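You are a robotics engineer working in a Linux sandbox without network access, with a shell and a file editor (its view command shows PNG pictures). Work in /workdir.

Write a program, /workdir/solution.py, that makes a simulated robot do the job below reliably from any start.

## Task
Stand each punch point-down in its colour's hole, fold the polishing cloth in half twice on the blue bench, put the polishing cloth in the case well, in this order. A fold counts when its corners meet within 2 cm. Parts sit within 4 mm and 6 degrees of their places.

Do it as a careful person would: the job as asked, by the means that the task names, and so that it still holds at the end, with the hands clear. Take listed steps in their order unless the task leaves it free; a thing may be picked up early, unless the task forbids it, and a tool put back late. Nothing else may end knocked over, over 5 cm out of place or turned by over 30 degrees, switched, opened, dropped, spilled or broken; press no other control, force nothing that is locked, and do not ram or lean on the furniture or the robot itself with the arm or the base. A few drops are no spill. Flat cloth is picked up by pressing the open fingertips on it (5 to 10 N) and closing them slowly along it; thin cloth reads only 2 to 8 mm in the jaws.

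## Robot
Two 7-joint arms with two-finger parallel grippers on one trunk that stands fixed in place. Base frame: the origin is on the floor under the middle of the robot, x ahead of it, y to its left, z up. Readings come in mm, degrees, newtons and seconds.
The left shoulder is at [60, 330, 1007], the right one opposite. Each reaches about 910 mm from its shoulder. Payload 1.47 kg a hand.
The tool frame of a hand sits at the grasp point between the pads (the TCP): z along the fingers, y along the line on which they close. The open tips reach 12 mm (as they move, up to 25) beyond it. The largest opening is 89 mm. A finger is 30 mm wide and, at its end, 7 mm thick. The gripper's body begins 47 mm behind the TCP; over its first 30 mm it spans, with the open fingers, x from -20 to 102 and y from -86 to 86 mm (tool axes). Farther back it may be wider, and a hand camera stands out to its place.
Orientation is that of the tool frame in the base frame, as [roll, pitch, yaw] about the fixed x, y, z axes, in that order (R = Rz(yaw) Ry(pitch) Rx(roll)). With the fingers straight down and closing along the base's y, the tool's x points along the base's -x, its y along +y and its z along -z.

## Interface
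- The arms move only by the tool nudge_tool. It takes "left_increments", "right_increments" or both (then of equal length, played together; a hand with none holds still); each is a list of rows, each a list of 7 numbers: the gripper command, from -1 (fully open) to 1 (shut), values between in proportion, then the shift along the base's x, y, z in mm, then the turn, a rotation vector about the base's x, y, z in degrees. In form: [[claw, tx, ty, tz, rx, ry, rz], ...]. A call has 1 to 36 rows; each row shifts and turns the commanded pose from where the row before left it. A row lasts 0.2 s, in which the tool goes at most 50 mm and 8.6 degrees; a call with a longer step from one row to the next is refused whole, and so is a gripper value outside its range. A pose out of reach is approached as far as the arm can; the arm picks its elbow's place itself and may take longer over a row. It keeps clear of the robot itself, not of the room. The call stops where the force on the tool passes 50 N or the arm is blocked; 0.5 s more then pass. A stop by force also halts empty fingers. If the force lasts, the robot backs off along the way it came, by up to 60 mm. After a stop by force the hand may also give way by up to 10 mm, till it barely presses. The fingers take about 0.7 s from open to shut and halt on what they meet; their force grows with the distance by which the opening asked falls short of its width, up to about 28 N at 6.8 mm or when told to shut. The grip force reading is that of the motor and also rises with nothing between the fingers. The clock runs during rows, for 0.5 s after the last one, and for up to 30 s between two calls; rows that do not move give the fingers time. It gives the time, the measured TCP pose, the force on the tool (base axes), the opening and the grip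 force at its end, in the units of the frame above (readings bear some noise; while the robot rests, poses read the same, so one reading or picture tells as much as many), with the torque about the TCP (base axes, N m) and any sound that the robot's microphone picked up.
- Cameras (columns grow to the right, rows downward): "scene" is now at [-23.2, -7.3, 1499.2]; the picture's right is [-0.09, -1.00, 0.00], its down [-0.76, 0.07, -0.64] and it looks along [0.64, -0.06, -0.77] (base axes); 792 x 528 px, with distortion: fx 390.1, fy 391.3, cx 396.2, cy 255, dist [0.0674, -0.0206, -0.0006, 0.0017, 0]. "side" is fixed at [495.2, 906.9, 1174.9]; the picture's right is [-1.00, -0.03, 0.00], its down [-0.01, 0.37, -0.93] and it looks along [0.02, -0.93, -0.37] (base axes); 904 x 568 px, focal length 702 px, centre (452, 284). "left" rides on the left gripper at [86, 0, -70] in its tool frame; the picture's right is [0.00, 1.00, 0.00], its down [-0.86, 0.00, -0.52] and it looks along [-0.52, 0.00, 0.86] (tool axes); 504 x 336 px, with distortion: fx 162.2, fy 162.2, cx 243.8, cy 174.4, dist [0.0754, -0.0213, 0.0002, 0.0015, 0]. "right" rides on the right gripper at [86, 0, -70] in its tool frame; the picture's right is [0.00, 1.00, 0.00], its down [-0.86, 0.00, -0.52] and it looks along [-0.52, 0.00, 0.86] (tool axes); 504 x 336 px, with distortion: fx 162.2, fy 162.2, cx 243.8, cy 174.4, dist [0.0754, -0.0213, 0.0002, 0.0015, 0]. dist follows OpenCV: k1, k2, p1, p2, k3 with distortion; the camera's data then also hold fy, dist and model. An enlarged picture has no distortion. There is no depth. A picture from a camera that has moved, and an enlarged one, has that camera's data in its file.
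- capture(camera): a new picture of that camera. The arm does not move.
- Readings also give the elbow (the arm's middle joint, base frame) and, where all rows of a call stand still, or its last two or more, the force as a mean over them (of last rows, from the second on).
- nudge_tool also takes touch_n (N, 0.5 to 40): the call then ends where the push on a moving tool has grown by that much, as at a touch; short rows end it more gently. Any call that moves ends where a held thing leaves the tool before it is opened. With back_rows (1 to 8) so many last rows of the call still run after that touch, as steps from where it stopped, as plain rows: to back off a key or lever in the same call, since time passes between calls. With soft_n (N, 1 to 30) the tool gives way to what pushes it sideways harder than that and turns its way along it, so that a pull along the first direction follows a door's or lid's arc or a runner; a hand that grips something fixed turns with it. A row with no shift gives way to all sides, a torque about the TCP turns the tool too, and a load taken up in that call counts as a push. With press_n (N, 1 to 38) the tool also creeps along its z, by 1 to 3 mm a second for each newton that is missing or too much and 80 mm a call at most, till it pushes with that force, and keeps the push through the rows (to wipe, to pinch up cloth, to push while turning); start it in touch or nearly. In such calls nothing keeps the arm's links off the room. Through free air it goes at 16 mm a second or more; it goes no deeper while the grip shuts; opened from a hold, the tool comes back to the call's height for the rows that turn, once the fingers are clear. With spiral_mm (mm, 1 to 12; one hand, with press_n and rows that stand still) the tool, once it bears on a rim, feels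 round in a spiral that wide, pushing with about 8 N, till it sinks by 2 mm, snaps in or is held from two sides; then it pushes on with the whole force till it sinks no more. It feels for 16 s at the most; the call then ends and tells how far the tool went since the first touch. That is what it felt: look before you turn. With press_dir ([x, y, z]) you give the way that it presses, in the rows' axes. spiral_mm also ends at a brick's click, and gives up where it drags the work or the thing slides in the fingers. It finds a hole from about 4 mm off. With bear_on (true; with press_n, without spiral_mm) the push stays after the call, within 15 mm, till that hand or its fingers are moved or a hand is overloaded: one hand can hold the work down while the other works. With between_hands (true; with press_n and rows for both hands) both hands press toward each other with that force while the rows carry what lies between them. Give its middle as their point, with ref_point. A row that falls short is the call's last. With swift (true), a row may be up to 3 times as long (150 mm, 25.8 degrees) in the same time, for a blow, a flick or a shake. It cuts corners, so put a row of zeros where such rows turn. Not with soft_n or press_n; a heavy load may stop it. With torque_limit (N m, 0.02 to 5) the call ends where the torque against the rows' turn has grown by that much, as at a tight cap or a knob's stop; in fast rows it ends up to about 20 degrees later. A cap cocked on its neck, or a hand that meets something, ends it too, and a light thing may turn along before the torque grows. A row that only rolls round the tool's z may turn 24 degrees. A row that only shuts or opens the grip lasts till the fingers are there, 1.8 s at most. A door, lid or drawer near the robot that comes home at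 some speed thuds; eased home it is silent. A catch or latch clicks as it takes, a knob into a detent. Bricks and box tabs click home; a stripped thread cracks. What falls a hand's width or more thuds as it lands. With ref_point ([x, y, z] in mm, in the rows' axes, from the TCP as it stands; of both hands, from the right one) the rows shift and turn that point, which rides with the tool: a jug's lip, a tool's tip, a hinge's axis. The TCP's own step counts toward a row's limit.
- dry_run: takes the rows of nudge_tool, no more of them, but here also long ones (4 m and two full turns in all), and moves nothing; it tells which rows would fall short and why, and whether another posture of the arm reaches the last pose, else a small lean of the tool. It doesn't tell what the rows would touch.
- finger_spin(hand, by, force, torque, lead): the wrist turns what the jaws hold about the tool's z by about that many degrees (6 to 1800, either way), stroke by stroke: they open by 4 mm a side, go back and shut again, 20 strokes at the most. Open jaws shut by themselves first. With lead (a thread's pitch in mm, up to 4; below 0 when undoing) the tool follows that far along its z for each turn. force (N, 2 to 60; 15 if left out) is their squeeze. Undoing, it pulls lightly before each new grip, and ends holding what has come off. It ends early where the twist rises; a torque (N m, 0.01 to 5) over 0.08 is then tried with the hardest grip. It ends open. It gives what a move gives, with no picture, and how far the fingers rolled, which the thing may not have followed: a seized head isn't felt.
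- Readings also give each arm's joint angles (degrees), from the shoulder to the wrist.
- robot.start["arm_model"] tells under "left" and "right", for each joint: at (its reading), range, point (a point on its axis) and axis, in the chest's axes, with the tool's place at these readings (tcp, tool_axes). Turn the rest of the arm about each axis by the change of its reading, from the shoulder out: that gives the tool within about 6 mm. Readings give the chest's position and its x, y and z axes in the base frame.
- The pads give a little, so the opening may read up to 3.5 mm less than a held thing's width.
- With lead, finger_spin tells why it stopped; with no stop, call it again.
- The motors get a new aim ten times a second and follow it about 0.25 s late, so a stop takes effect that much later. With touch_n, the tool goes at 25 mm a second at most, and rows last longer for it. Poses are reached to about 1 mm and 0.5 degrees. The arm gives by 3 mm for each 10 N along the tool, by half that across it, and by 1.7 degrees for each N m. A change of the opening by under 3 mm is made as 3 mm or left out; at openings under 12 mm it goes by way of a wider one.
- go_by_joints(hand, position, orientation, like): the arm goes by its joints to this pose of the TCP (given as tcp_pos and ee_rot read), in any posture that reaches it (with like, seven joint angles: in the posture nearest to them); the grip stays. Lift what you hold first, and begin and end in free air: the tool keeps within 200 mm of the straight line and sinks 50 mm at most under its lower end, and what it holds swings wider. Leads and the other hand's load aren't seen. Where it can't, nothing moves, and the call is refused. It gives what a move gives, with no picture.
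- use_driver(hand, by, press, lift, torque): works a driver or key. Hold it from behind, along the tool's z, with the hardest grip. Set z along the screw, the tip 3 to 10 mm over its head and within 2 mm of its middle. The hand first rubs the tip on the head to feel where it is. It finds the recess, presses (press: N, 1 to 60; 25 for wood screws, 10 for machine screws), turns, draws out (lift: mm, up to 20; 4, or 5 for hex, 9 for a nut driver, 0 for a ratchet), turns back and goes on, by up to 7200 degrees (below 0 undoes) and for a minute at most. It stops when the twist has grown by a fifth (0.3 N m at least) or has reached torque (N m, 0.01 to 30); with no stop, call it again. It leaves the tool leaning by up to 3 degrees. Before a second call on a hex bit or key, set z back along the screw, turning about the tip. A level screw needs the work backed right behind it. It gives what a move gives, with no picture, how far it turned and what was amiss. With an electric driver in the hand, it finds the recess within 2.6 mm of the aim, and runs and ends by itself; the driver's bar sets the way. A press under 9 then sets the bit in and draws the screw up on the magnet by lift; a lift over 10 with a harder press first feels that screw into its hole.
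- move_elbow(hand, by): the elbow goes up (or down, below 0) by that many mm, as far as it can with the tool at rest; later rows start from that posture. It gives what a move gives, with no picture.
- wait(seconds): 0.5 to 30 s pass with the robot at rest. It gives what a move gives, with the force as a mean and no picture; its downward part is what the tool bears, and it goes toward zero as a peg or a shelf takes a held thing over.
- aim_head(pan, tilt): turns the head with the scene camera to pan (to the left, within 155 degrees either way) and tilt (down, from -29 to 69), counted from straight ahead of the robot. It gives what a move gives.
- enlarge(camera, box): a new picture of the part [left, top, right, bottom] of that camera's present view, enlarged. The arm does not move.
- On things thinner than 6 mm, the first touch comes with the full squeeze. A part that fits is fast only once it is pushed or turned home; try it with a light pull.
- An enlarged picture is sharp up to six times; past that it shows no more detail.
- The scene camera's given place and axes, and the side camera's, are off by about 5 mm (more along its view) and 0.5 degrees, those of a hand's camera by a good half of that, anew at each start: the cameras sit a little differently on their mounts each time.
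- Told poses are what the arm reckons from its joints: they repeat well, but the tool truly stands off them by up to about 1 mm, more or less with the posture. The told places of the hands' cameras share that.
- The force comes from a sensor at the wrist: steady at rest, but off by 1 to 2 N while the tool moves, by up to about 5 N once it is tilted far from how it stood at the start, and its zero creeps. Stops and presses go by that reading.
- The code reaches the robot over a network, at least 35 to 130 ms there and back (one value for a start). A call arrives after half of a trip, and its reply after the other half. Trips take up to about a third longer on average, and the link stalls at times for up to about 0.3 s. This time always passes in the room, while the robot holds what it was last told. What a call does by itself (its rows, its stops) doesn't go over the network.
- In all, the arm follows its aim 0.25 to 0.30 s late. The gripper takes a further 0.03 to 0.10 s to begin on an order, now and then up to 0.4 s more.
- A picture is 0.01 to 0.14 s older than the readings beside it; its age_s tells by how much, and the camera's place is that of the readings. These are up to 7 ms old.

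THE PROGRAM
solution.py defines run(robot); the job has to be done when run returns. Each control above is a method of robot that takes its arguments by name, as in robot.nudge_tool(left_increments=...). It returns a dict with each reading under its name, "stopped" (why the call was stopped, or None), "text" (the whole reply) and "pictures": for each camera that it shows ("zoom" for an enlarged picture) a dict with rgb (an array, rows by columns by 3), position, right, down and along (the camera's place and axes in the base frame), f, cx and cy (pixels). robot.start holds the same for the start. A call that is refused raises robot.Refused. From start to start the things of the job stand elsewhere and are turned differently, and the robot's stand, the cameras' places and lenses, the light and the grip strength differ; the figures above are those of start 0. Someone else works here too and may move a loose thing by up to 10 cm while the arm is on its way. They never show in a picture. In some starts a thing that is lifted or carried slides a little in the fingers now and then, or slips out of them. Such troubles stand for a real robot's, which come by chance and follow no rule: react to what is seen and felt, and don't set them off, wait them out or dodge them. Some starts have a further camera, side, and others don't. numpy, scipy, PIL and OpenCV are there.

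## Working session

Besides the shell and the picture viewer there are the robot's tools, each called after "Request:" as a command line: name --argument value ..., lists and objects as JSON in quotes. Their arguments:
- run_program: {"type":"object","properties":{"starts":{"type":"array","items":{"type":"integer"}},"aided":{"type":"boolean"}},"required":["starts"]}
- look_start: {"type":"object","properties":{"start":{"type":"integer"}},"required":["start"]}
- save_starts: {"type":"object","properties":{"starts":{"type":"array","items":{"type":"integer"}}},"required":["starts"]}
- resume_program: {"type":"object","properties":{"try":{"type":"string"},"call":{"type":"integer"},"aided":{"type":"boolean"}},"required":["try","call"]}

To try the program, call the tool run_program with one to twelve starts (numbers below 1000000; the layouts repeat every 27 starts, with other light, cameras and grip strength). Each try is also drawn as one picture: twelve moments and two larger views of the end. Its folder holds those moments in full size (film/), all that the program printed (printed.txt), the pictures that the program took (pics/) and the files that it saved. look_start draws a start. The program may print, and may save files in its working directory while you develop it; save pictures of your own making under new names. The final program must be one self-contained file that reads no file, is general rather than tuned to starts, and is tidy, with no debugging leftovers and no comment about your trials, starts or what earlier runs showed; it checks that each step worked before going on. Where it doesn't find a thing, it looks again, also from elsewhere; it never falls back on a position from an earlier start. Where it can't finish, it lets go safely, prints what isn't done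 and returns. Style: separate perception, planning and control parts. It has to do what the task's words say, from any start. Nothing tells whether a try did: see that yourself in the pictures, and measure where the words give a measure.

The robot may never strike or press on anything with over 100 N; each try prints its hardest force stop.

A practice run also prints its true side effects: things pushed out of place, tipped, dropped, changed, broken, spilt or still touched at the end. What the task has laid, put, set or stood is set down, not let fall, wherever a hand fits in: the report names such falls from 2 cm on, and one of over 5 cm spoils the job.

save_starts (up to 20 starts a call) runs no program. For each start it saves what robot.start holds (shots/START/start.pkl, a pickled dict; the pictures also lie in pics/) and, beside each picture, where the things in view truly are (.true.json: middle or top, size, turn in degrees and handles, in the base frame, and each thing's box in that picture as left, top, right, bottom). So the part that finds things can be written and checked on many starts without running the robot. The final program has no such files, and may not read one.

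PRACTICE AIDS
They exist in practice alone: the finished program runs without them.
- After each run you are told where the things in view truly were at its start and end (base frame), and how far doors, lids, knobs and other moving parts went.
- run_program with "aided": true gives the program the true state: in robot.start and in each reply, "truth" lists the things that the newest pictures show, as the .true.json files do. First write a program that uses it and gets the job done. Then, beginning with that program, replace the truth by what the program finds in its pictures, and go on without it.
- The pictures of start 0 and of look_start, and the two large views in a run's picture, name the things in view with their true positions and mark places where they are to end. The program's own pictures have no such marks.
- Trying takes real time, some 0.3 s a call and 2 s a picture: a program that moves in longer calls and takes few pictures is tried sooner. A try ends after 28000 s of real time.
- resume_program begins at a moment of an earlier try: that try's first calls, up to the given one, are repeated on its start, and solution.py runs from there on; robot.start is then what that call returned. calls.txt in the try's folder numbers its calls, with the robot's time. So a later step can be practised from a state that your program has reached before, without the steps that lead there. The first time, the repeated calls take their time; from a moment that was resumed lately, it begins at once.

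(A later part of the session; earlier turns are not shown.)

```bash
cd /workdir; cat src/54_plan_cloth.py
```

```text
WRIST_NEAR = 185.0
TRAVEL_HEIGHT = BENCH_Z + 185
SHOVE_OPENING = 80.0
PINCH_OPENING = 50.0
RIDGE_WIDTH = 13.0          # closing further under pressure would tuck a second pleat in
PINCH_INSET = {LEFT: 18.0, RIGHT: 25.0}     # the right hand leans, and touches with its tips' near corners
GRIP_DEPTH = 22.0           # how much of an edge the jaws take
GRIP_GAP = 6.0              # between the fingertips and the bench's edge
PAGE_RUN_ON = 16.0          # an end that is let go upright falls forward by that much
EDGE_LANE = {LEFT: 600.0, RIGHT: 90.0}      # the y at which a hand has room to work level with the bench's edge
GRIP_LEAN = {LEFT: 48.0, RIGHT: 44.0}
DRAW_ANGLE = -15.0          # cloth drawn square over the bench's edge may catch on it
DRAWN_TO = np.array([222.0, -77.0])         # where the cloth's middle comes to lie, from the edge and the lane
FOLD_ANGLE = -55.0          # the way that one of its sides then faces


def in_reach(hand, pose_at, leans):
    """The first of the leans at which the wrist is neither too far from the shoulder nor too near."""
    for lean in leans:
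        pose = pose_at(lean)
        if WRIST_NEAR < stretch(hand, pose) < WRIST_REACH - 8:
            break
    return pose


LEANS = sorted(range(-30, 56), key=abs)


def leaning(hand, xy, height, R):
    """Shut fingertips at xy, tilted from R along the arm no more than the reach demands."""
    along = turn("z", azimuth(hand, xy))
    return in_reach(hand, lambda lean: tip_pose(xy, height, along @ turn("y", -lean) @ along.T @ R), LEANS)


def pitched(hand, xy, height, yaw):
    """Like `leaning`, but with both fingertips level."""
    return in_reach(hand, lambda pitch: tip_pose(xy, height, pointing_down(yaw, pitch)), LEANS)


def aloft(hand, pose, extra=0.0):
    """The pose, raised until the fingertips pass over everything."""
    tip = tip_of(pose)
    return leaning(hand, tip, max(TRAVEL_HEIGHT + extra, tip[2]) - BENCH_Z, pose.R)


def edgewise(heading, lean):
    """Tool axes for holding a sheet by its faces: the fingers lean toward `heading` and the jaws
    close in the upright plane of that heading."""
    return pointing_down(heading + 90, 0, -lean)


def tip_height(pose, opening):
    """How far the lowest point of the fingers stands above the bench."""
    corners = np.array([[x, side * (opening / 2 + 5), tip_reach(opening)] for x in (-11, 11) for side in (-1, 1)])
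    return float((pose.p + corners @ pose.R.T)[:, 2].min() - BENCH_Z)


def with_tips_at(pose, opening, height):
    return Pose(pose.p + [0, 0, height - tip_height(pose, opening)], pose.R)


def case_points(case):
    """Points on the case's rim and bar, and on the punches in it."""
    def outline(corners, z):
        return at_height(np.concatenate(np.linspace(corners, np.roll(corners, 1, 0), 24)), z)

    return np.r_[outline(case.corners, WELL_RIM), outline(case.bar, HOLE_TOP),
                 punch_points({colour: case.hole(colour) for colour in COLOURS})]


def room(hand, poses, opening, obstacles):
    """The least clearance along the poses; below zero if one is out of reach."""
    return min(clearance(pose, opening, obstacles) if reachable(hand, pose) else -1.0 for pose in poses)


def plan_shove(middle, goal, by, obstacles):
    """Poses for two fingertips of the left hand that slide cloth from `middle` to `goal` and turn it by
    that angle, or None. They press off its middle only where they must."""
    spots = [np.zeros(2)] + [off * unit(bearing(goal - middle) + side) for off in (35, 70) for side in (0, 60, -60)]
    for most, spot, swivel in product((32, 50), spots, sorted(range(-135, 136, 15), key=abs)):
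        start, end = middle + spot, goal + turn("z", by)[:2, :2] @ spot
        yaw = azimuth(LEFT, (start + end) / 2) + swivel - by / 2
        way = [pitched(LEFT, start + share * (end - start), 0, yaw + share * by) for share in np.linspace(0, 1, 5)]
        if max(lean_of(pose.R) for pose in way) < most and room(LEFT, way, SHOVE_OPENING, obstacles) > 10:
            return way
    return None


def choose_corner(cloth, just_hung):
    """The bend of the outline that is likeliest to be a free corner. After a hanging, it is to be a
    neighbour of the corner that was pinned, so that the pleats of that hanging are pulled apart."""
    pinned = cloth.extreme(DRAW_ANGLE)

    def doubt(corner):
        return corner.doubt + just_hung * 0.2 * min(abs(length(corner.point - pinned) - CLOTH_SIDE), 100)

    return min(cloth.corners, key=doubt)


def lift_way(hand, grip, heading, height):
    """Poses that raise an edge gripped at the bench's edge until the cloth hangs over the bench."""
    return [leaning(hand, grip + [x, 0], up, edgewise(heading, lean))
            for x, up, lean in ((10, 45, GRIP_LEAN[hand] - 10), (70, 150, 15), (120, height, 0))]


def plan_hang(corner, edge, lane):
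    """Two lists of poses for a pin on the corner. The first pushes the cloth off the bench's edge and
    sweeps along it till all of the cloth hangs; the second draws it back up, which irons it out."""
    start, brink = corner.point + 26 * unit(corner.inward), edge + 18
    askew = wrap(corner.inward - 180 - 0.7 * DRAW_ANGLE)
    off = [(start + [brink, start[1]]) / 2, [brink, start[1]]] + [[brink, lane + y] for y in (180, 40, -110, 0)]
    back = [[brink, lane] + along * unit(DRAW_ANGLE) for along in (100, 200, 300, 400)]
    off, back = ([leaning(LEFT, np.array(xy), 0, pointing_down(-askew / 2)) for xy in way] for way in (off, back))
    return [leaning(LEFT, start, 0, pointing_down(askew / 2))] + off, back


def iron_way(tip, outward):
    """Poses that bring the shut fingertips down on a corner from within, and wipe out over its tip."""
    R = pointing_down(nearest(outward + 90, azimuth(LEFT, tip), 180))
    return [with_tips_at(leaning(LEFT, tip + along * unit(outward), 0, R), 0, height)
            for along, height in ((-24, 50), (-24, 20), (-10, 5), (0, 5))]


def tent_ways(centre, angle, span, back):
    """For each hand, poses that pinch the cloth's middle line, lift it till both halves hang, draw
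    `back`, and lay the halves down together toward `angle`."""
    spots = {hand: centre + (span / 2 - PINCH_INSET[hand]) * unit(angle + side)
             for hand, side in ((LEFT, 90), (RIGHT, -90))}
    stations = [(0, 0), (0, 60), (0, 155), (-back, 150), (5 - back, 125), (80 - back, 55), (130 - back, 16),
                (145 - back, 10)]
    return {hand: [pitched(hand, spot + along * unit(angle), height, angle + 90) for along, height in stations]
            for hand, spot in spots.items()}


def plan_tent(centre, angle, span, obstacles, margin):
    """The tent ways that ask the least lean of the right hand and leave it room, or None."""
    choices = [tent_ways(centre, angle, span, back) for back in (80, 60, 40, 20, 0, 100)]
    choices = [ways for ways in choices if all(room(hand, way, PINCH_OPENING, obstacles) > margin
                                               for hand, way in ways.items())]
    return min(choices, key=lambda ways: round(max(lean_of(pose.R) for pose in ways[RIGHT]) / 5), default=None)


def plan_lane(case, edge):
    """The y at which to hang the cloth over the edge. Drawn up from there, it comes to lie as near to
    the right hand as the case allows, but no nearer than that hand needs."""
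    obstacles = case_points(case)
    axes = np.array([unit(FOLD_ANGLE), unit(FOLD_ANGLE + 90)])
    for lane in np.arange(634 - 0.62 * edge, 600, 10):
        centre = np.array([edge, lane]) + DRAWN_TO
        if (np.abs((obstacles[:, :2] - centre) @ axes.T).max(1).min() > CLOTH_SIDE / 2 + 20
                and plan_tent(centre, FOLD_ANGLE, CLOTH_SIDE, obstacles, 22)):
            break
    return float(lane)


def grip_spot(box, edge):
    """Where the fingertips meet on the middle line of cloth that juts over the bench's edge."""
    return box.centre + (edge - GRIP_GAP - box.centre[0]) / unit(box.angle)[0] * unit(box.angle)


def scoop_way(hand, grip, heading, thickness):
    """(opening, pose) pairs that bring the near fingertip under jutting cloth, even if it droops, raise
    it, and close the far finger on it."""
    R = edgewise(heading, GRIP_LEAN[hand])
    upward = R[:, 1] * np.sign(R[2, 1])
    return [(opening, Pose(at_height(grip - back * unit(heading), BENCH_Z + height) + opening / 2 * upward
                           - tip_reach(opening) * R[:, 2], R))
            for opening, back, height in ((80, 50, 90), (80, 50, -24), (80, 2, -24), (80, 2, -10), (62, 2, 0),
                                          (44, 2, 1), (26, 2, 1), (thickness + 8, 2, 1), (thickness, 2, 1))]


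def page_turn(grip, heading, span):
    """Poses that carry the strip's near end, held at `grip`, up over the middle and down `span` farther on.
    The first three raise it and leave the strip slack, so that it is not drawn along."""
    span -= PAGE_RUN_ON
    stations = [(20, 38, 38), (52, 80, 20), (120, 112, 0), (0.72 * span, 98, -8), (0.93 * span, 50, -10), (span, 14, -10)]
    return [leaning(LEFT, grip + along * unit(heading), height, edgewise(heading, lean))
            for along, height, lean in stations]


def lay_way(hand, case, heading, flip):
    """Poses that lower the folded cloth, held by an edge, into the well and lay it down with its free
    end toward `heading` (in the case's frame); with a flip of 180 degrees it comes to lie on its other face."""
    hanging, heading = CLOTH_SIDE / 2 - GRIP_DEPTH, case.angle + heading
    stations = [(hanging + 10, 290, 0), (hanging + 10, hanging + 25, 0), (hanging - 8, hanging - 4, 5),
                (75, 78, 12), (22, 32, 15), (0, 18, 15)]
    return [leaning(hand, case.well + (along - hanging + CLOTH_SIDE / 4) * unit(heading), height,
                    edgewise(heading, lean) @ turn("z", flip)) for along, height, lean in stations]


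def plan_lay(case, edge):
    """(hand, heading, flip) for laying the cloth along the well, its held edge as level as can be."""
    obstacles, choices = case_points(case), []
    passage = obstacles[obstacles[:, 1] > EDGE_LANE[RIGHT] - 100, 0].min(initial=np.inf) - edge
    toll = {LEFT: 0, RIGHT: 9 + max(0, 135 - passage) + max(0, 275 - edge)}
    for hand, heading, flip in product((LEFT, RIGHT), (0, 180), (0, 180)):
        way = lay_way(hand, case, heading, flip)
        skew = max(np.degrees(np.arcsin(abs(pose.R[2, 0]))) for pose in way[1:])
        free = min(room(hand, way, 0, obstacles), room(hand, way[-1:], 50, obstacles))
        choices.append((skew + 3 * max(0, 12 - free) + toll[hand] + flip / 60, hand, heading, flip))
    return min(choices)[1:]


def plan_fetch(cloth, case):
    """(hand, pose) for pinching cloth that lies in or on the case, where its support is level; or None."""
    grid = cloth.centre + pattern_grid(150, 150, 25).reshape(-1, 2)
    inset = np.array([cv2.pointPolygonTest(cloth.points.astype(np.float32), tuple(xy), True) for xy in grid])
    level = np.maximum(-case.beyond_well(grid), case.beyond_case(grid))
    obstacles = case_points(case)
    for spot in grid[np.argsort(-np.minimum(inset, level - 15))[:12]]:
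        for most, hand, swivel in product((25, 50), (LEFT, RIGHT), sorted(range(-120, 121, 20), key=abs)):
            pose = pitched(hand, spot, HOLE_FLOOR - BENCH_Z, azimuth(hand, spot) + swivel)
            if lean_of(pose.R) < most and room(hand, [pose], PINCH_OPENING, obstacles) > 8:
                return hand, pose
    return None
```

```bash
cd /workdir; cat src/74_cloth.py
```

```text
class ClothJob:
    """Spreads the cloth out, folds it twice and lays it in the well."""

    MOST_STEPS = 24

    def __init__(self, rig, bench):
        self.rig, self.bench, self.hands = rig, bench, Handling(rig)
        self.folds = 0          # how many folds have been made, if the outline bears them out
        self.crease = None      # the way that the first crease faces
        self.hung = False       # whether the last step was a hanging
        self.begun = False

    def do(self):
        """Takes the step that the cloth's present shape calls for, until it lies in the well."""
        bench, self.begun = self.bench, True
        bench.locate_case(LEFT)
        bench.locate_cloth()
        for _ in range(self.MOST_STEPS):
            if self.folds == 2 and is_folded(bench.cloth, 2):
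                if self.is_stowed(self.stow()):
                    return
            elif self.folds and is_folded(bench.cloth, 1):
                self.fold_again()
            elif is_flat(bench.cloth):
                self.fold_once()
            else:
                self.hang()
        raise Failed("the cloth is not folded and in the well")

    def shove(self, goal, by=0.0, radius=250.0):
        """Slides the cloth as a whole, so that its middle comes to the goal."""
        bench = self.bench
        way = plan_shove(bench.cloth.centre, np.asarray(goal, float), by, case_points(bench.case))
        if way is None:
            raise Failed("the cloth lies where no hand can get at it")
        self.hands.slide(LEFT, way)
        if self.crease is not None:
            self.crease += by
        return bench.locate_cloth(goal, radius)

    def hang(self):
        """Hangs the cloth off the bench by a corner and draws it back up."""
        bench, cloth = self.bench, self.bench.cloth
        corner, lane = choose_corner(cloth, self.hung), plan_lane(bench.case, bench.edge)
        outward = bearing(corner.point - cloth.centre)
        behind = ((cloth.centre - cloth.points) @ unit(outward)).max()
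        goal = np.array([bench.edge + behind - 25, lane])
        expected = goal + [length(corner.point - cloth.centre), 0]
        corner = min(self.shove(goal, -outward).corners, key=lambda k: k.doubt + 0.5 * length(k.point - expected))
        note("corner", corner.point, corner.inward, corner.doubt)
        self.hands.hang(*plan_hang(corner, bench.edge, lane))
        self.folds, self.crease, self.hung = min(self.folds, 1), None, True
        bench.locate_cloth([bench.edge, lane] + DRAWN_TO)

    def iron(self):
        """Wipes the corners of the flat cloth, since one that curls would be folded over."""
        bench, cloth = self.bench, self.bench.cloth
        outwards = cloth.box(FOLD_ANGLE).angle + np.array([225, 135, 45, -45])
        ways = [iron_way(cloth.extreme(outward), outward) for outward in outwards]
        for way in ways:
            if room(LEFT, way, 0, case_points(bench.case)) > 10 and bench.travel(LEFT, way[0], 0):
                self.hands.iron(way)
        bench.locate_cloth(cloth.centre)

    def fold_once(self):
        """Both hands lift the cloth by its middle line and lay the hanging halves down together."""
        rig, bench, hands = self.rig, self.bench, self.hands
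        self.iron()
        centre, angle, span = middle_line(bench.cloth, bench.cloth.box(FOLD_ANGLE).angle)
        ways = plan_tent(centre, angle, span, case_points(bench.case), 6)
        if ways is None:
            return self.shove([bench.edge, plan_lane(bench.case, bench.edge)] + DRAWN_TO, FOLD_ANGLE - angle)
        note("tent", centre, angle, np.array([lean_of(pose.R) for pose in ways[RIGHT]]))
        self.hung = False
        hover = {hand: with_tips_at(way[0], PINCH_OPENING, 70) for hand, way in ways.items()}
        rig.rest(LEFT, aloft(LEFT, hover[LEFT], 60))
        if all(bench.travel(hand, hover[hand], PINCH_OPENING) for hand in (RIGHT, LEFT)):
            if hands.pinch({hand: way[0] for hand, way in ways.items()}):
                rig.move({hand: way[1:] for hand, way in ways.items()}, step=25)
            hands.release(ways)
        rig.go(LEFT, aloft(LEFT, rig.pose(LEFT), 60))
        bench.park(RIGHT)
        self.folds, self.crease = 1, bench.locate_cloth(centre).box(angle).angle

    def offer(self, lane):
        """Squares the folded cloth up to the bench's edge, with its near side jutting over it."""
        box = self.bench.cloth.box()
        goal = [self.bench.edge - GRIP_GAP - GRIP_DEPTH + box.size[0] / 2, lane]
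        return self.shove(goal, -box.angle, box.size.max() / 2 + 60).box()

    def fold_again(self):
        """The left hand takes one end of the strip at the bench's edge and turns it over like a page."""
        rig, bench, hands = self.rig, self.bench, self.hands
        self.hung = False
        strip = self.shove([bench.edge + 170, EDGE_LANE[LEFT]], -bench.cloth.lengthwise().angle).box()
        if self.crease is not None:
            outward = nearest(strip.angle + 90, self.crease, 180)
            for along in (85, -85):
                hands.dab(strip.centre + along * unit(strip.angle) + (strip.size[1] / 2 - 12) * unit(outward), outward)
            strip = bench.locate_cloth(strip.centre, 200).box()
        whole = sum(far_side(bench.cloth, strip.centre, strip.angle + end) for end in (0, 180))
        strip = self.offer(EDGE_LANE[LEFT])
        grip, heading = grip_spot(strip, bench.edge), strip.angle
        ahead = far_side(bench.cloth, grip, heading)
        held = whole - ahead
        if hands.scoop(LEFT, scoop_way(LEFT, grip, heading, 4)):
            rig.go(LEFT, *page_turn(grip, heading, ahead - held)[:3], step=25)
            end = grip + (ahead - 30) * unit(heading)
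            seen = find_cloth(rig.look(LEFT, circle(end, 100, BENCH_Z)), end, 90, bench.case)
            drawn = 0 if seen is None else np.clip(far_side(seen, grip, heading) - ahead, -5, 30)
            note(" page", whole, held, float(drawn))
            rig.go(LEFT, *page_turn(grip, heading, ahead + drawn - held)[3:], step=25)
        hands.release([LEFT], 60)
        self.folds = 2
        square = bench.locate_cloth(strip.centre + [70, 0], 160).box()
        hands.dab(square.centre - (square.size[0] / 2 - 12) * unit(square.angle), square.angle)
        bench.locate_cloth(square.centre, 130)

    def stow(self):
        """Takes the square by its last crease and lays it in the well; returns the hand that did."""
        rig, bench, hands = self.rig, self.bench, self.hands
        hand, *manner = plan_lay(bench.case, bench.edge)
        note("lay", hand, manner)
        if hand == RIGHT:
            self.offer(bench.case.left_end + 130)
        square = self.offer(EDGE_LANE[hand])
        grip = grip_spot(square, bench.edge)
        bench.give_way(hand)
        approach = scoop_way(hand, grip, square.angle, 8)
        if bench.travel(hand, approach[0][1]) and hands.scoop(hand, approach):
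            rig.go(hand, *lift_way(hand, grip, square.angle, 290), lay_way(hand, bench.case, *manner)[0], step=30)
            bench.glance_at_case(hand)
            way = lay_way(hand, bench.case, *manner)
            if hands.holds(hand) and bench.travel(hand, way[0]):
                rig.go(hand, way[1], step=35)
                rig.go(hand, *way[2:], step=18)
            if not rig.arrived(hand, way[-1]):
                self.let_go()
        hands.release([hand])
        return hand

    def is_stowed(self, hand):
        """Whether the cloth lies folded in the well. If not, it is brought back to the bench and found there."""
        bench = self.bench
        for attempt in range(4):
            cloth = bench.view_well(hand)
            note("cloth well", bench.case.well, cloth and (cloth.centre.round(), float(bench.case.beyond_well(cloth.points).max())))
            if cloth is None:
                break
            if attempt == 0 and is_folded(cloth, 2) and bench.case.beyond_well(cloth.points).max() < 4:
                return True
            self.fetch(cloth)
        bench.give_way(LEFT)
        bench.locate_cloth()
        return False

    def fetch(self, cloth):
        """Lifts the cloth out of the case."""
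        rig, bench = self.rig, self.bench
        plan = plan_fetch(cloth, bench.case)
        if plan is None:
            raise Failed("the cloth lies badly in the case, where no hand can get at it")
        hand, pose = plan
        bench.give_way(hand)
        if bench.travel(hand, with_tips_at(pose, PINCH_OPENING, 80), PINCH_OPENING) and self.hands.pinch_by_feel(hand, pose):
            rig.go(hand, aloft(hand, pose, 200), step=30)
            self.let_go()
        self.hands.release([hand])

    def let_go(self):
        """Lowers cloth that hangs from a hand onto the open bench."""
        rig, bench = self.rig, self.bench
        spot = np.array([bench.edge + DRAWN_TO[0], bench.case.left_end + 170])
        for hand in (LEFT, RIGHT):
            if rig.opening[hand] == 0 and self.hands.holds(hand):
                R = pointing_down(azimuth(hand, spot))
                rig.go(hand, aloft(hand, rig.pose(hand), 150), *[leaning(hand, spot, height, R) for height in (335, 25)], step=35)
                self.hands.release([hand])
```

```bash
cd /workdir; cat src/72_handling.py src/60_rig.py src/62_bench.py
```

```text
PIN_FORCE = 25.0            # enough to hold cloth that catches on the bench's edge


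class Handling:
    """The ways in which the hands take hold of cloth."""

    def __init__(self, rig):
        self.rig = rig

    def press(self, poses, force, opening):
        """Sets the fingertips down on the cloth."""
        rig = self.rig
        rig.opening.update(dict.fromkeys(poses, opening))
        rig.move({hand: [with_tips_at(pose, opening, height) for height in (70, 16, 5)]
                  for hand, pose in poses.items()})
        rig.jaws(poses, *[opening] * 3, press_n=force, press_dir=DOWN)

    def lift(self, hands, by=70.0):
        ways = {hand: [self.rig.raised(hand, by)] for hand in hands}
        for _ in range(3):
            if not self.rig.move(ways):
                break

    def drag(self, hand, way, force):
        """Takes the pressing fingertips along the way; tells whether they came to its end."""
        rig, opening = self.rig, self.rig.opening[hand]
        level = min(tip_height(rig.pose(hand), opening), 10)
        way = [with_tips_at(pose, opening, level) for pose in way]
        rig.go(hand, *way, step=32, press_n=force, press_dir=DOWN)
        return rig.arrived(hand, way[-1], 25)

    def slide(self, hand, way):
        """Moves the cloth under two fingertips from the first pose through the others."""
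        self.press({hand: way[0]}, 5.5, SHOVE_OPENING)
        self.drag(hand, way[1:], 5.5)
        self.lift([hand])

    def hang(self, off, back):
        """Pins a corner and takes it along both ways. The pin is not lifted while the cloth hangs from it."""
        self.press({LEFT: off[0]}, PIN_FORCE, 0)
        self.drag(LEFT, off[1:], PIN_FORCE)
        for _ in range(3):
            if self.drag(LEFT, [pose for pose in back if pose.p[0] > self.rig.pose(LEFT).p[0]] or back[-1:], PIN_FORCE):
                break
        self.lift([LEFT])

    def dab(self, xy, yaw):
        """Presses a crease flat under two fingertips."""
        self.press({LEFT: pitched(LEFT, xy, 0, nearest(yaw, azimuth(LEFT, xy), 180))}, 18, SHOVE_OPENING)
        self.lift([LEFT], 30)

    def iron(self, way):
        """Wipes a corner flat."""
        rig = self.rig
        rig.go(LEFT, *way[:3], opening=0, step=20)
        rig.jaws([LEFT], 0, 0, 0, press_n=6, press_dir=DOWN)
        self.drag(LEFT, way[3:], 6)
        self.lift([LEFT], 45)

    def holds(self, hand):
        return 1.0 < self.rig.width(hand) < 25

    def squeeze(self, hands):
        """Shuts the jaws anew where they have not taken a firm hold."""
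        for hand in hands:
            if self.rig.squeeze(hand) < 15:
                self.rig.jaws([hand], self.rig.width(hand) + 5, 0)
        note(" hold", *[(self.rig.width(hand), self.rig.squeeze(hand)) for hand in hands])
        return all(map(self.holds, hands))

    def gather(self, poses):
        """Gathers flat cloth between the pressing fingertips."""
        rig = self.rig
        openings = np.linspace(PINCH_OPENING, RIDGE_WIDTH, 10)
        swung = np.maximum(np.diff(tip_reach(openings)), 0)
        rig.play({hand: [[opening, *(pose.R @ [0.4 * (-1) ** i, 0, -out]), 0, 0, 0]
                         for i, (opening, out) in enumerate(zip(openings[1:], swung))]
                  for hand, pose in poses.items()}, press_n=6, press_dir=DOWN)
        rig.play({hand: [[opening, 0, 0, up, 0, 0, 0] for opening, up in ((RIDGE_WIDTH, 2.5), (0, 0.5), (0, 0.5))]
                  for hand in poses})
        return self.squeeze(poses)

    def pinch(self, poses):
        """Pinches up cloth that lies flat on the bench."""
        self.press(poses, 6, PINCH_OPENING)
        return self.gather(poses)

    def pinch_by_feel(self, hand, pose):
        """Pinches up cloth whose height is not known."""
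        self.rig.go(hand, with_tips_at(pose, PINCH_OPENING, 0), touch_n=5)
        self.rig.jaws([hand], *[PINCH_OPENING] * 3, press_n=6, press_dir=DOWN)
        return self.gather({hand: pose})

    def scoop(self, hand, way):
        """Takes cloth that juts over the bench's edge by its faces."""
        rig = self.rig
        rig.go(hand, *[pose for _, pose in way[:3]], opening=way[0][0], step=35)
        if not rig.arrived(hand, way[2][1], 5):
            return False
        poses = [rig.pose(hand)] + [pose for _, pose in way[3:]]
        rows = [[opening, *(to.p - at.p), 0, 0, 0] for (opening, _), at, to in zip(way[3:], poses, poses[1:])]
        rig.play({hand: rows[:-1] + [[0, *rows[-1][1:]], [0, *rig.STILL]]})
        return self.squeeze([hand])

    def release(self, hands, opening=50.0):
        """Opens the jaws and draws them back along the fingers."""
        rig = self.rig
        rig.jaws(hands, opening / 2, opening)
        rig.move({hand: [Pose(rig.pose(hand).p - 35 * rig.pose(hand).R[:, 2], rig.pose(hand).R)] for hand in hands})
        self.lift(hands, 45)


# ----------------------------------------------------------------------------------------------
# Control
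# ----------------------------------------------------------------------------------------------

class Failed(Exception):
    """A step of the job could not be done."""


def jaw_command(opening):
    return float(np.clip(1 - 2 * opening / OPEN, -1, 1))


def swing(hand, start, goal):
    """The turn from start to goal as (change of yaw, change of lean); the yaw goes the way round
    that keeps the wrist within its range."""
    yaws = [nearest(yaw_of(pose.R), azimuth(hand, pose.p), 360) for pose in (start, goal)]
    lean = turn("z", -yaws[1]) @ goal.R @ (turn("z", -yaws[0]) @ start.R).T
    return yaws[1] - yaws[0], Rotation.from_matrix(lean).as_rotvec(degrees=True)


def rows_needed(hand, start, goal, step):
    yaw, lean = swing(hand, start, goal)
    return int(max(1, np.ceil(length(goal.p - start.p) / step), np.ceil(np.hypot(yaw, length(lean)) / 8)))


def increments(hand, start, goal, count):
    yaw, lean = swing(hand, start, goal)
    first = yaw_of(start.R)
    axes = [turn("z", first + yaw * s) @ Rotation.from_rotvec(lean * s, degrees=True).as_matrix()
            @ turn("z", -first) @ start.R for s in np.linspace(0, 1, count + 1)]
    return [[*(goal.p - start.p) / count, *Rotation.from_matrix(b @ a.T).as_rotvec(degrees=True)]
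            for a, b in zip(axes, axes[1:])]


class Rig:
    """The robot's controls, in terms of poses, openings and pictures."""

    STILL = [0.0] * 6

    def __init__(self, robot):
        self.robot = robot
        self.state = robot.start
        self.opening = {hand: OPEN for hand in SHOULDER}
        self.mount_error = {hand: np.zeros(6) for hand in SHOULDER}
        self.wide = {}

    def pose(self, hand):
        R = Rotation.from_euler("xyz", self.state[f"{hand}_ee_rot"], degrees=True).as_matrix()
        return Pose(np.array(self.state[f"{hand}_tcp_pos"], float), R)

    def force(self, hand):
        return np.array(self.state[f"{hand}_contact_force"], float)

    def width(self, hand):
        return self.state[f"{hand}_gripper_width"]

    def squeeze(self, hand):
        return self.state[f"{hand}_finger_force"]

    def play(self, rows, **options):
        """Runs rows of [opening, shift, turn] for one or both hands; tells why it stopped, if it did."""
        count = max(map(len, rows.values()))
        for first in range(0, count, 36):
            part = {hand: own[first:first + 36] for hand, own in rows.items()}
            self.opening.update({hand: own[-1][0] for hand, own in part.items()})
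            self.state = self.robot.nudge_tool(**options, **{
                f"{hand}_increments": [[jaw_command(row[0]), *map(float, row[1:])] for row in own]
                for hand, own in part.items()})
            if self.state["stopped"]:
                break
        return self.state["stopped"]

    def move(self, ways, step=48.0, **options):
        """Takes each hand through its list of poses, leg by leg together."""
        rows = {hand: [] for hand in ways}
        at = {hand: self.pose(hand) for hand in ways}
        for leg in range(max(map(len, ways.values()))):
            goal = {hand: way[min(leg, len(way) - 1)] for hand, way in ways.items()}
            count = max(rows_needed(hand, at[hand], goal[hand], step) for hand in ways)
            for hand in ways:
                rows[hand] += [[self.opening[hand], *row] for row in increments(hand, at[hand], goal[hand], count)]
            at = goal
        return self.play(rows, **options)

    def go(self, hand, *poses, opening=None, **options):
        if opening is not None:
            self.opening[hand] = opening
        return self.move({hand: poses}, **options)

    def arrived(self, hand, pose, within=8.0):
        return length(self.pose(hand).p - pose.p) < within

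    def can_go(self, hand, *poses):
        """Whether the arm would get through these poses."""
        rows = []
        for start, goal in zip((self.pose(hand), *poses), poses):
            rows += [[0.0, *map(float, row)]
                     for row in increments(hand, start, goal, -(-rows_needed(hand, start, goal, 150) // 3))]
        try:
            return "every row is in reach" in self.robot.dry_run(**{f"{hand}_increments": rows})["text"]
        except self.robot.Refused:
            return False

    def holds_punch(self, hand):
        return self.opening[hand] == 0 and 1.5 < self.width(hand) < 16

    def raised(self, hand, by):
        pose = self.pose(hand)
        return Pose(pose.p + [0, 0, by], pose.R)

    def jaws(self, hands, *openings, **options):
        return self.play({hand: [[opening, *self.STILL] for opening in openings] for hand in hands}, **options)

    def rest(self, hand, pose):
        """Goes by the joints, which also unwinds the arm into its usual posture."""
        angles = Rotation.from_matrix(pose.R).as_euler("xyz", degrees=True)
        try:
            self.state = self.robot.go_by_joints(hand=hand, position=pose.p.tolist(), orientation=angles.tolist(),
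                                                 like=[0, -10, 0, 100, 0, 90, 0])
        except self.robot.Refused:
            self.go(hand, pose)

    def _picture(self, camera, data):
        picture = Picture(data)
        return picture.shifted(self.mount_error[camera]) if camera in SHOULDER else picture

    def capture(self, camera):
        data = self.robot.capture(camera=camera)["pictures"][camera]
        self.wide[camera] = Picture(data), self.pose(camera) if camera in SHOULDER else None
        return self._picture(camera, data)

    def look(self, camera, points):
        """An enlarged picture that just holds these points."""
        if camera not in self.wide:
            self.capture(camera)
        wide, then = self.wide[camera]
        if then is not None:
            now = self.pose(camera)
            points = (points - now.p) @ now.R @ then.R.T + then.p
        box = [int(round(edge)) for edge in wide.frame(points)]
        return self._picture(camera, self.robot.enlarge(camera=camera, box=box)["pictures"]["zoom"])


PARK = {LEFT: Pose(np.array([330.0, 560.0, 1100.0]), pointing_down(20)),
        RIGHT: Pose(np.array([330.0, -560.0, 1100.0]), pointing_down(-20))}
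WORK_AREA = np.array([620.0, -120.0])


class Bench:
    """What is known about the things on the bench, and the looks that keep it up to date."""

    def __init__(self, rig):
        self.rig = rig
        self.case = None
        self.rack = None
        self.placed = []        # the punches that stand in their holes
        self.strays = {}        # those that have dropped into a wrong hole, and where
        self.edge = None
        self.cloth = None

    def travel(self, hand, goal, opening=None):
        """Up to the travel height, across, and down to the goal; tells whether the hand got there."""
        rig = self.rig
        for attempt in range(3):
            if attempt == 2:
                rig.go(hand, aloft(hand, rig.pose(hand), 50))
                rig.rest(hand, aloft(hand, goal, 50))
            low = [pose for pose in (rig.pose(hand), goal) if tip_of(pose)[2] < TRAVEL_HEIGHT - 1]
            stopped = rig.go(hand, *[aloft(hand, pose) for pose in low], goal, opening=opening)
            if rig.arrived(hand, goal) or (stopped and "force" in stopped):
                break
            note("travel short", hand, rig.pose(hand).p - goal.p, [l for l in rig.state["text"].split("\n") if "reach" in l] if not stopped else stopped[:70])
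        return rig.arrived(hand, goal)

    def park(self, hand):
        rig = self.rig
        if not rig.arrived(hand, PARK[hand]):
            rig.go(hand, aloft(hand, rig.pose(hand), 130 if rig.holds_punch(hand) else 60))
            rig.rest(hand, PARK[hand])

    def give_way(self, hand):
        """Takes the other hand out of this one's way."""
        self.park(LEFT if hand == RIGHT else RIGHT)

    def standing(self):
        return {**self.rack.punches, **self.strays, **{colour: self.case.hole(colour) for colour in self.placed}}

    def look_from_above(self, hand, xy, radius, height=450.0, aside=(0, 0), yaw=None, opening=OPEN):
        """A picture of the bench round xy, from a camera that stands over it or that far aside."""
        yaw = azimuth(hand, xy) if yaw is None else yaw
        target = at_height(np.asarray(xy)[:2] + aside - 0.26 * height * unit(yaw), BENCH_Z)
        self.travel(hand, viewpoint(hand, target, height, yaw, 15), opening)
        return self.rig.look(hand, circle(xy, radius, BENCH_Z))

    def overviews(self, hand):
        """Wide pictures of the bench from one place after another."""
        self.park(hand)
        yield self.rig.capture("scene")
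        side = 1 if hand == LEFT else -1
        for y in (150, 400, -50):
            target = np.array([620, side * y, BENCH_Z])
            self.travel(hand, viewpoint(hand, target, 450, azimuth(hand, target), 30))
            yield self.rig.capture(hand)

    def search(self, hand, find, confirm, what):
        """Looks for a thing from afar until a close look confirms the place."""
        for picture in self.overviews(hand):
            guess = find(picture)
            found = None if guess is None else confirm(guess)
            if found is not None:
                return found
        raise Failed(f"the {what} is nowhere to be seen")

    def view_rings(self, hand, swivel, pitch):
        """(picture, case) from a close look at the rings, or None."""
        case = self.case
        self.travel(hand, viewpoint(hand, at_height(case.middle, HOLE_TOP), 270,
                                    azimuth(hand, case.middle) + swivel, pitch))
        picture = self.rig.look(hand, np.concatenate([circle(case.hole(COLOURS[end]), 30, HOLE_TOP) for end in (0, -1)]))
        found = find_case(picture, case, 40)
        return None if found is None else (picture, found)

    def look_into(self, hand, case):
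        """A picture from over the well, whence neither the bar nor the punches hide anything."""
        return self.look_from_above(hand, case.place([0, -94]), 240, 400, -50 * case.axes[1], opening=None)

    def view_case(self, hand, guess):
        """The case, if it lies near the guess."""
        for _ in range(2):
            picture = self.look_into(hand, guess)
            spotted = spot_case(picture, guess.well, 130)
            if spotted is None or length(spotted.middle - guess.middle) < 40:
                break
            guess = spotted
        return spotted and find_case(picture, spotted, 12)

    def glance_at_case(self, hand):
        """Notes, from where the hand stands, whether the case has been moved."""
        picture = self.rig.look(hand, circle(self.case.well, 300, WELL_RIM))
        spotted = spot_case(picture, self.case.well, 130)
        found = spotted and find_case(picture, spotted, 12)
        note(" glance", found and found.middle - self.case.middle)
        self.case = found or self.case

    def locate_case(self, hand):
        seen = self.case and self.view_case(hand, self.case)
        self.case = seen or self.search(hand, lambda picture: spot_case(picture, WORK_AREA, 380),
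                                        lambda guess: self.view_case(hand, guess), "case")
        note("case", self.case.middle, self.case.angle)

    def calibrate(self, hand):
        """Measures how the hand's camera sits on its mount, from three looks at the rings."""
        for _ in range(3):
            sightings = [self.view_rings(hand, swivel, pitch) for swivel, pitch in ((-80, 0), (0, 30), (80, 0))]
            if all(sightings) and np.ptp([case.middle for _, case in sightings], axis=0).max() < 15:
                error, self.case = mount_error(sightings)
                self.rig.mount_error[hand] += error
                note("mount", hand, error)
                return
            self.locate_case(hand)

    def survey(self):
        """Finds the case and the bench's edge, and calibrates both hands' cameras."""
        for hand in (LEFT, RIGHT):
            self.give_way(hand)
            self.locate_case(hand)
            self.calibrate(hand)
            if hand == LEFT:
                self.locate_edge()

    def view_rack(self, middle, angle, margin=30.0):
        """The rack and its punches from a close look at its side, or None."""
        wanted = [colour for colour in COLOURS if colour not in self.placed]
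        target = at_height(middle, HOLE_TOP + 35)
        self.travel(RIGHT, viewpoint(RIGHT, target, 290, nearest(angle, azimuth(RIGHT, middle), 180) + 90, 0),
                    opening=OPEN)
        return find_rack(self.rig.look(RIGHT, circle(middle, 140 + margin, target[2])), middle, margin + 20, wanted)

    def locate_rack(self):
        seen = self.rack and self.view_rack(self.rack.middle, self.rack.angle, margin=110)
        self.rack = seen or self.search(RIGHT, lambda picture: locate_rack(picture, WORK_AREA - [0, 100], 330),
                                        lambda guess: self.view_rack(*guess, margin=50), "rack")
        note("rack", self.rack.middle, self.rack.angle, len(self.rack.punches))

    def view_well(self, hand):
        """The outline of the cloth in or on the case, or None."""
        self.give_way(hand)
        self.locate_case(hand)
        return find_cloth_in_case(self.look_into(hand, self.case), self.case)

    def check_holes(self, colours):
        """Finds out, from one side of the row and then the other, in which holes these punches stand."""
        self.locate_case(RIGHT)
        target, found = at_height(self.case.middle, HOLE_TOP + 35), {}
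        for across in (90, -90):
            along = nearest(self.case.angle, azimuth(RIGHT, target), 180)
            self.travel(RIGHT, viewpoint(RIGHT, target, 290, along + across, 0), opening=OPEN)
            picture = self.rig.look(RIGHT, circle(target, 170, target[2]))
            taken = {*found.values(), *(set(self.placed) - set(colours))}
            found.update(punches_in_holes(picture, [colour for colour in colours if colour not in found],
                                          {hole: self.case.hole(hole) for hole in COLOURS if hole not in taken}))
            if len(found) == len(colours):
                break
        self.placed = [colour for colour in COLOURS
                       if found.get(colour) == colour or colour in self.placed and colour not in colours]
        self.strays = {colour: self.case.hole(hole) for colour, hole in found.items() if hole != colour}
        note("holes", len(self.placed), self.strays)

    def locate_fallen(self, colour, near):
        """Looks for a fallen punch near a place, and then ever farther off."""
        grid = pattern_grid(130, 650, 260).reshape(-1, 2) + [[(self.edge + 900) / 2, 0]]
        places = [np.asarray(near)[:2]] + sorted((xy + [dx, 0] for xy in grid for dx in (-130, 130)),
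                                                 key=lambda xy: length(xy - near[:2]))
        for place in places:
            hand = RIGHT if place[1] < 150 else LEFT
            self.give_way(hand)
            for fit in spot_fallen(self.look_from_above(hand, place, 240, 420), colour, place, 300, self.edge):
                middle = fit[:2] + 30 * unit(fit[3])
                punch = find_fallen([self.look_from_above(hand, middle, 100, 320, aside * unit(fit[3] + 60))
                                     for aside in (0, 85, -85)], colour, fit)
                if punch is not None:
                    return punch
        raise Failed(f"the {colour} punch has fallen and is nowhere to be seen")

    def locate_edge(self):
        y = self.case.left_end + 300
        guess = find_bench_edge(self.rig.capture("scene"), [350, y - 300], 220)
        for x in ([] if guess is None else [guess + 20]) + [300, 450]:
            self.edge = find_bench_edge(self.look_from_above(LEFT, [x + 60, y], 170, yaw=0), [x, y], 100)
            if self.edge is not None:
                return
        raise Failed("the bench's edge is nowhere to be seen")

    def view_cloth(self, around, radius=250.0):
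        """The cloth's outline from above, or None; looks again if it lies off the middle of the picture."""
        for _ in range(3):
            cloth = find_cloth(self.look_from_above(LEFT, around, radius, yaw=0), around, radius + 60, self.case)
            if cloth is None or np.abs(cloth.points - around).max() < radius - 5:
                break
            around, radius = cloth.centre, 250.0
        return cloth

    def locate_cloth(self, around=None, radius=250.0):
        seen = None if around is None else self.view_cloth(np.asarray(around, float), radius)
        self.cloth = seen or self.search(LEFT, lambda picture: find_cloth(picture, [620, 300], 560, self.case),
                                         lambda guess: self.view_cloth(guess.centre), "cloth")
        note("cloth", self.cloth.centre)
        return self.cloth
```

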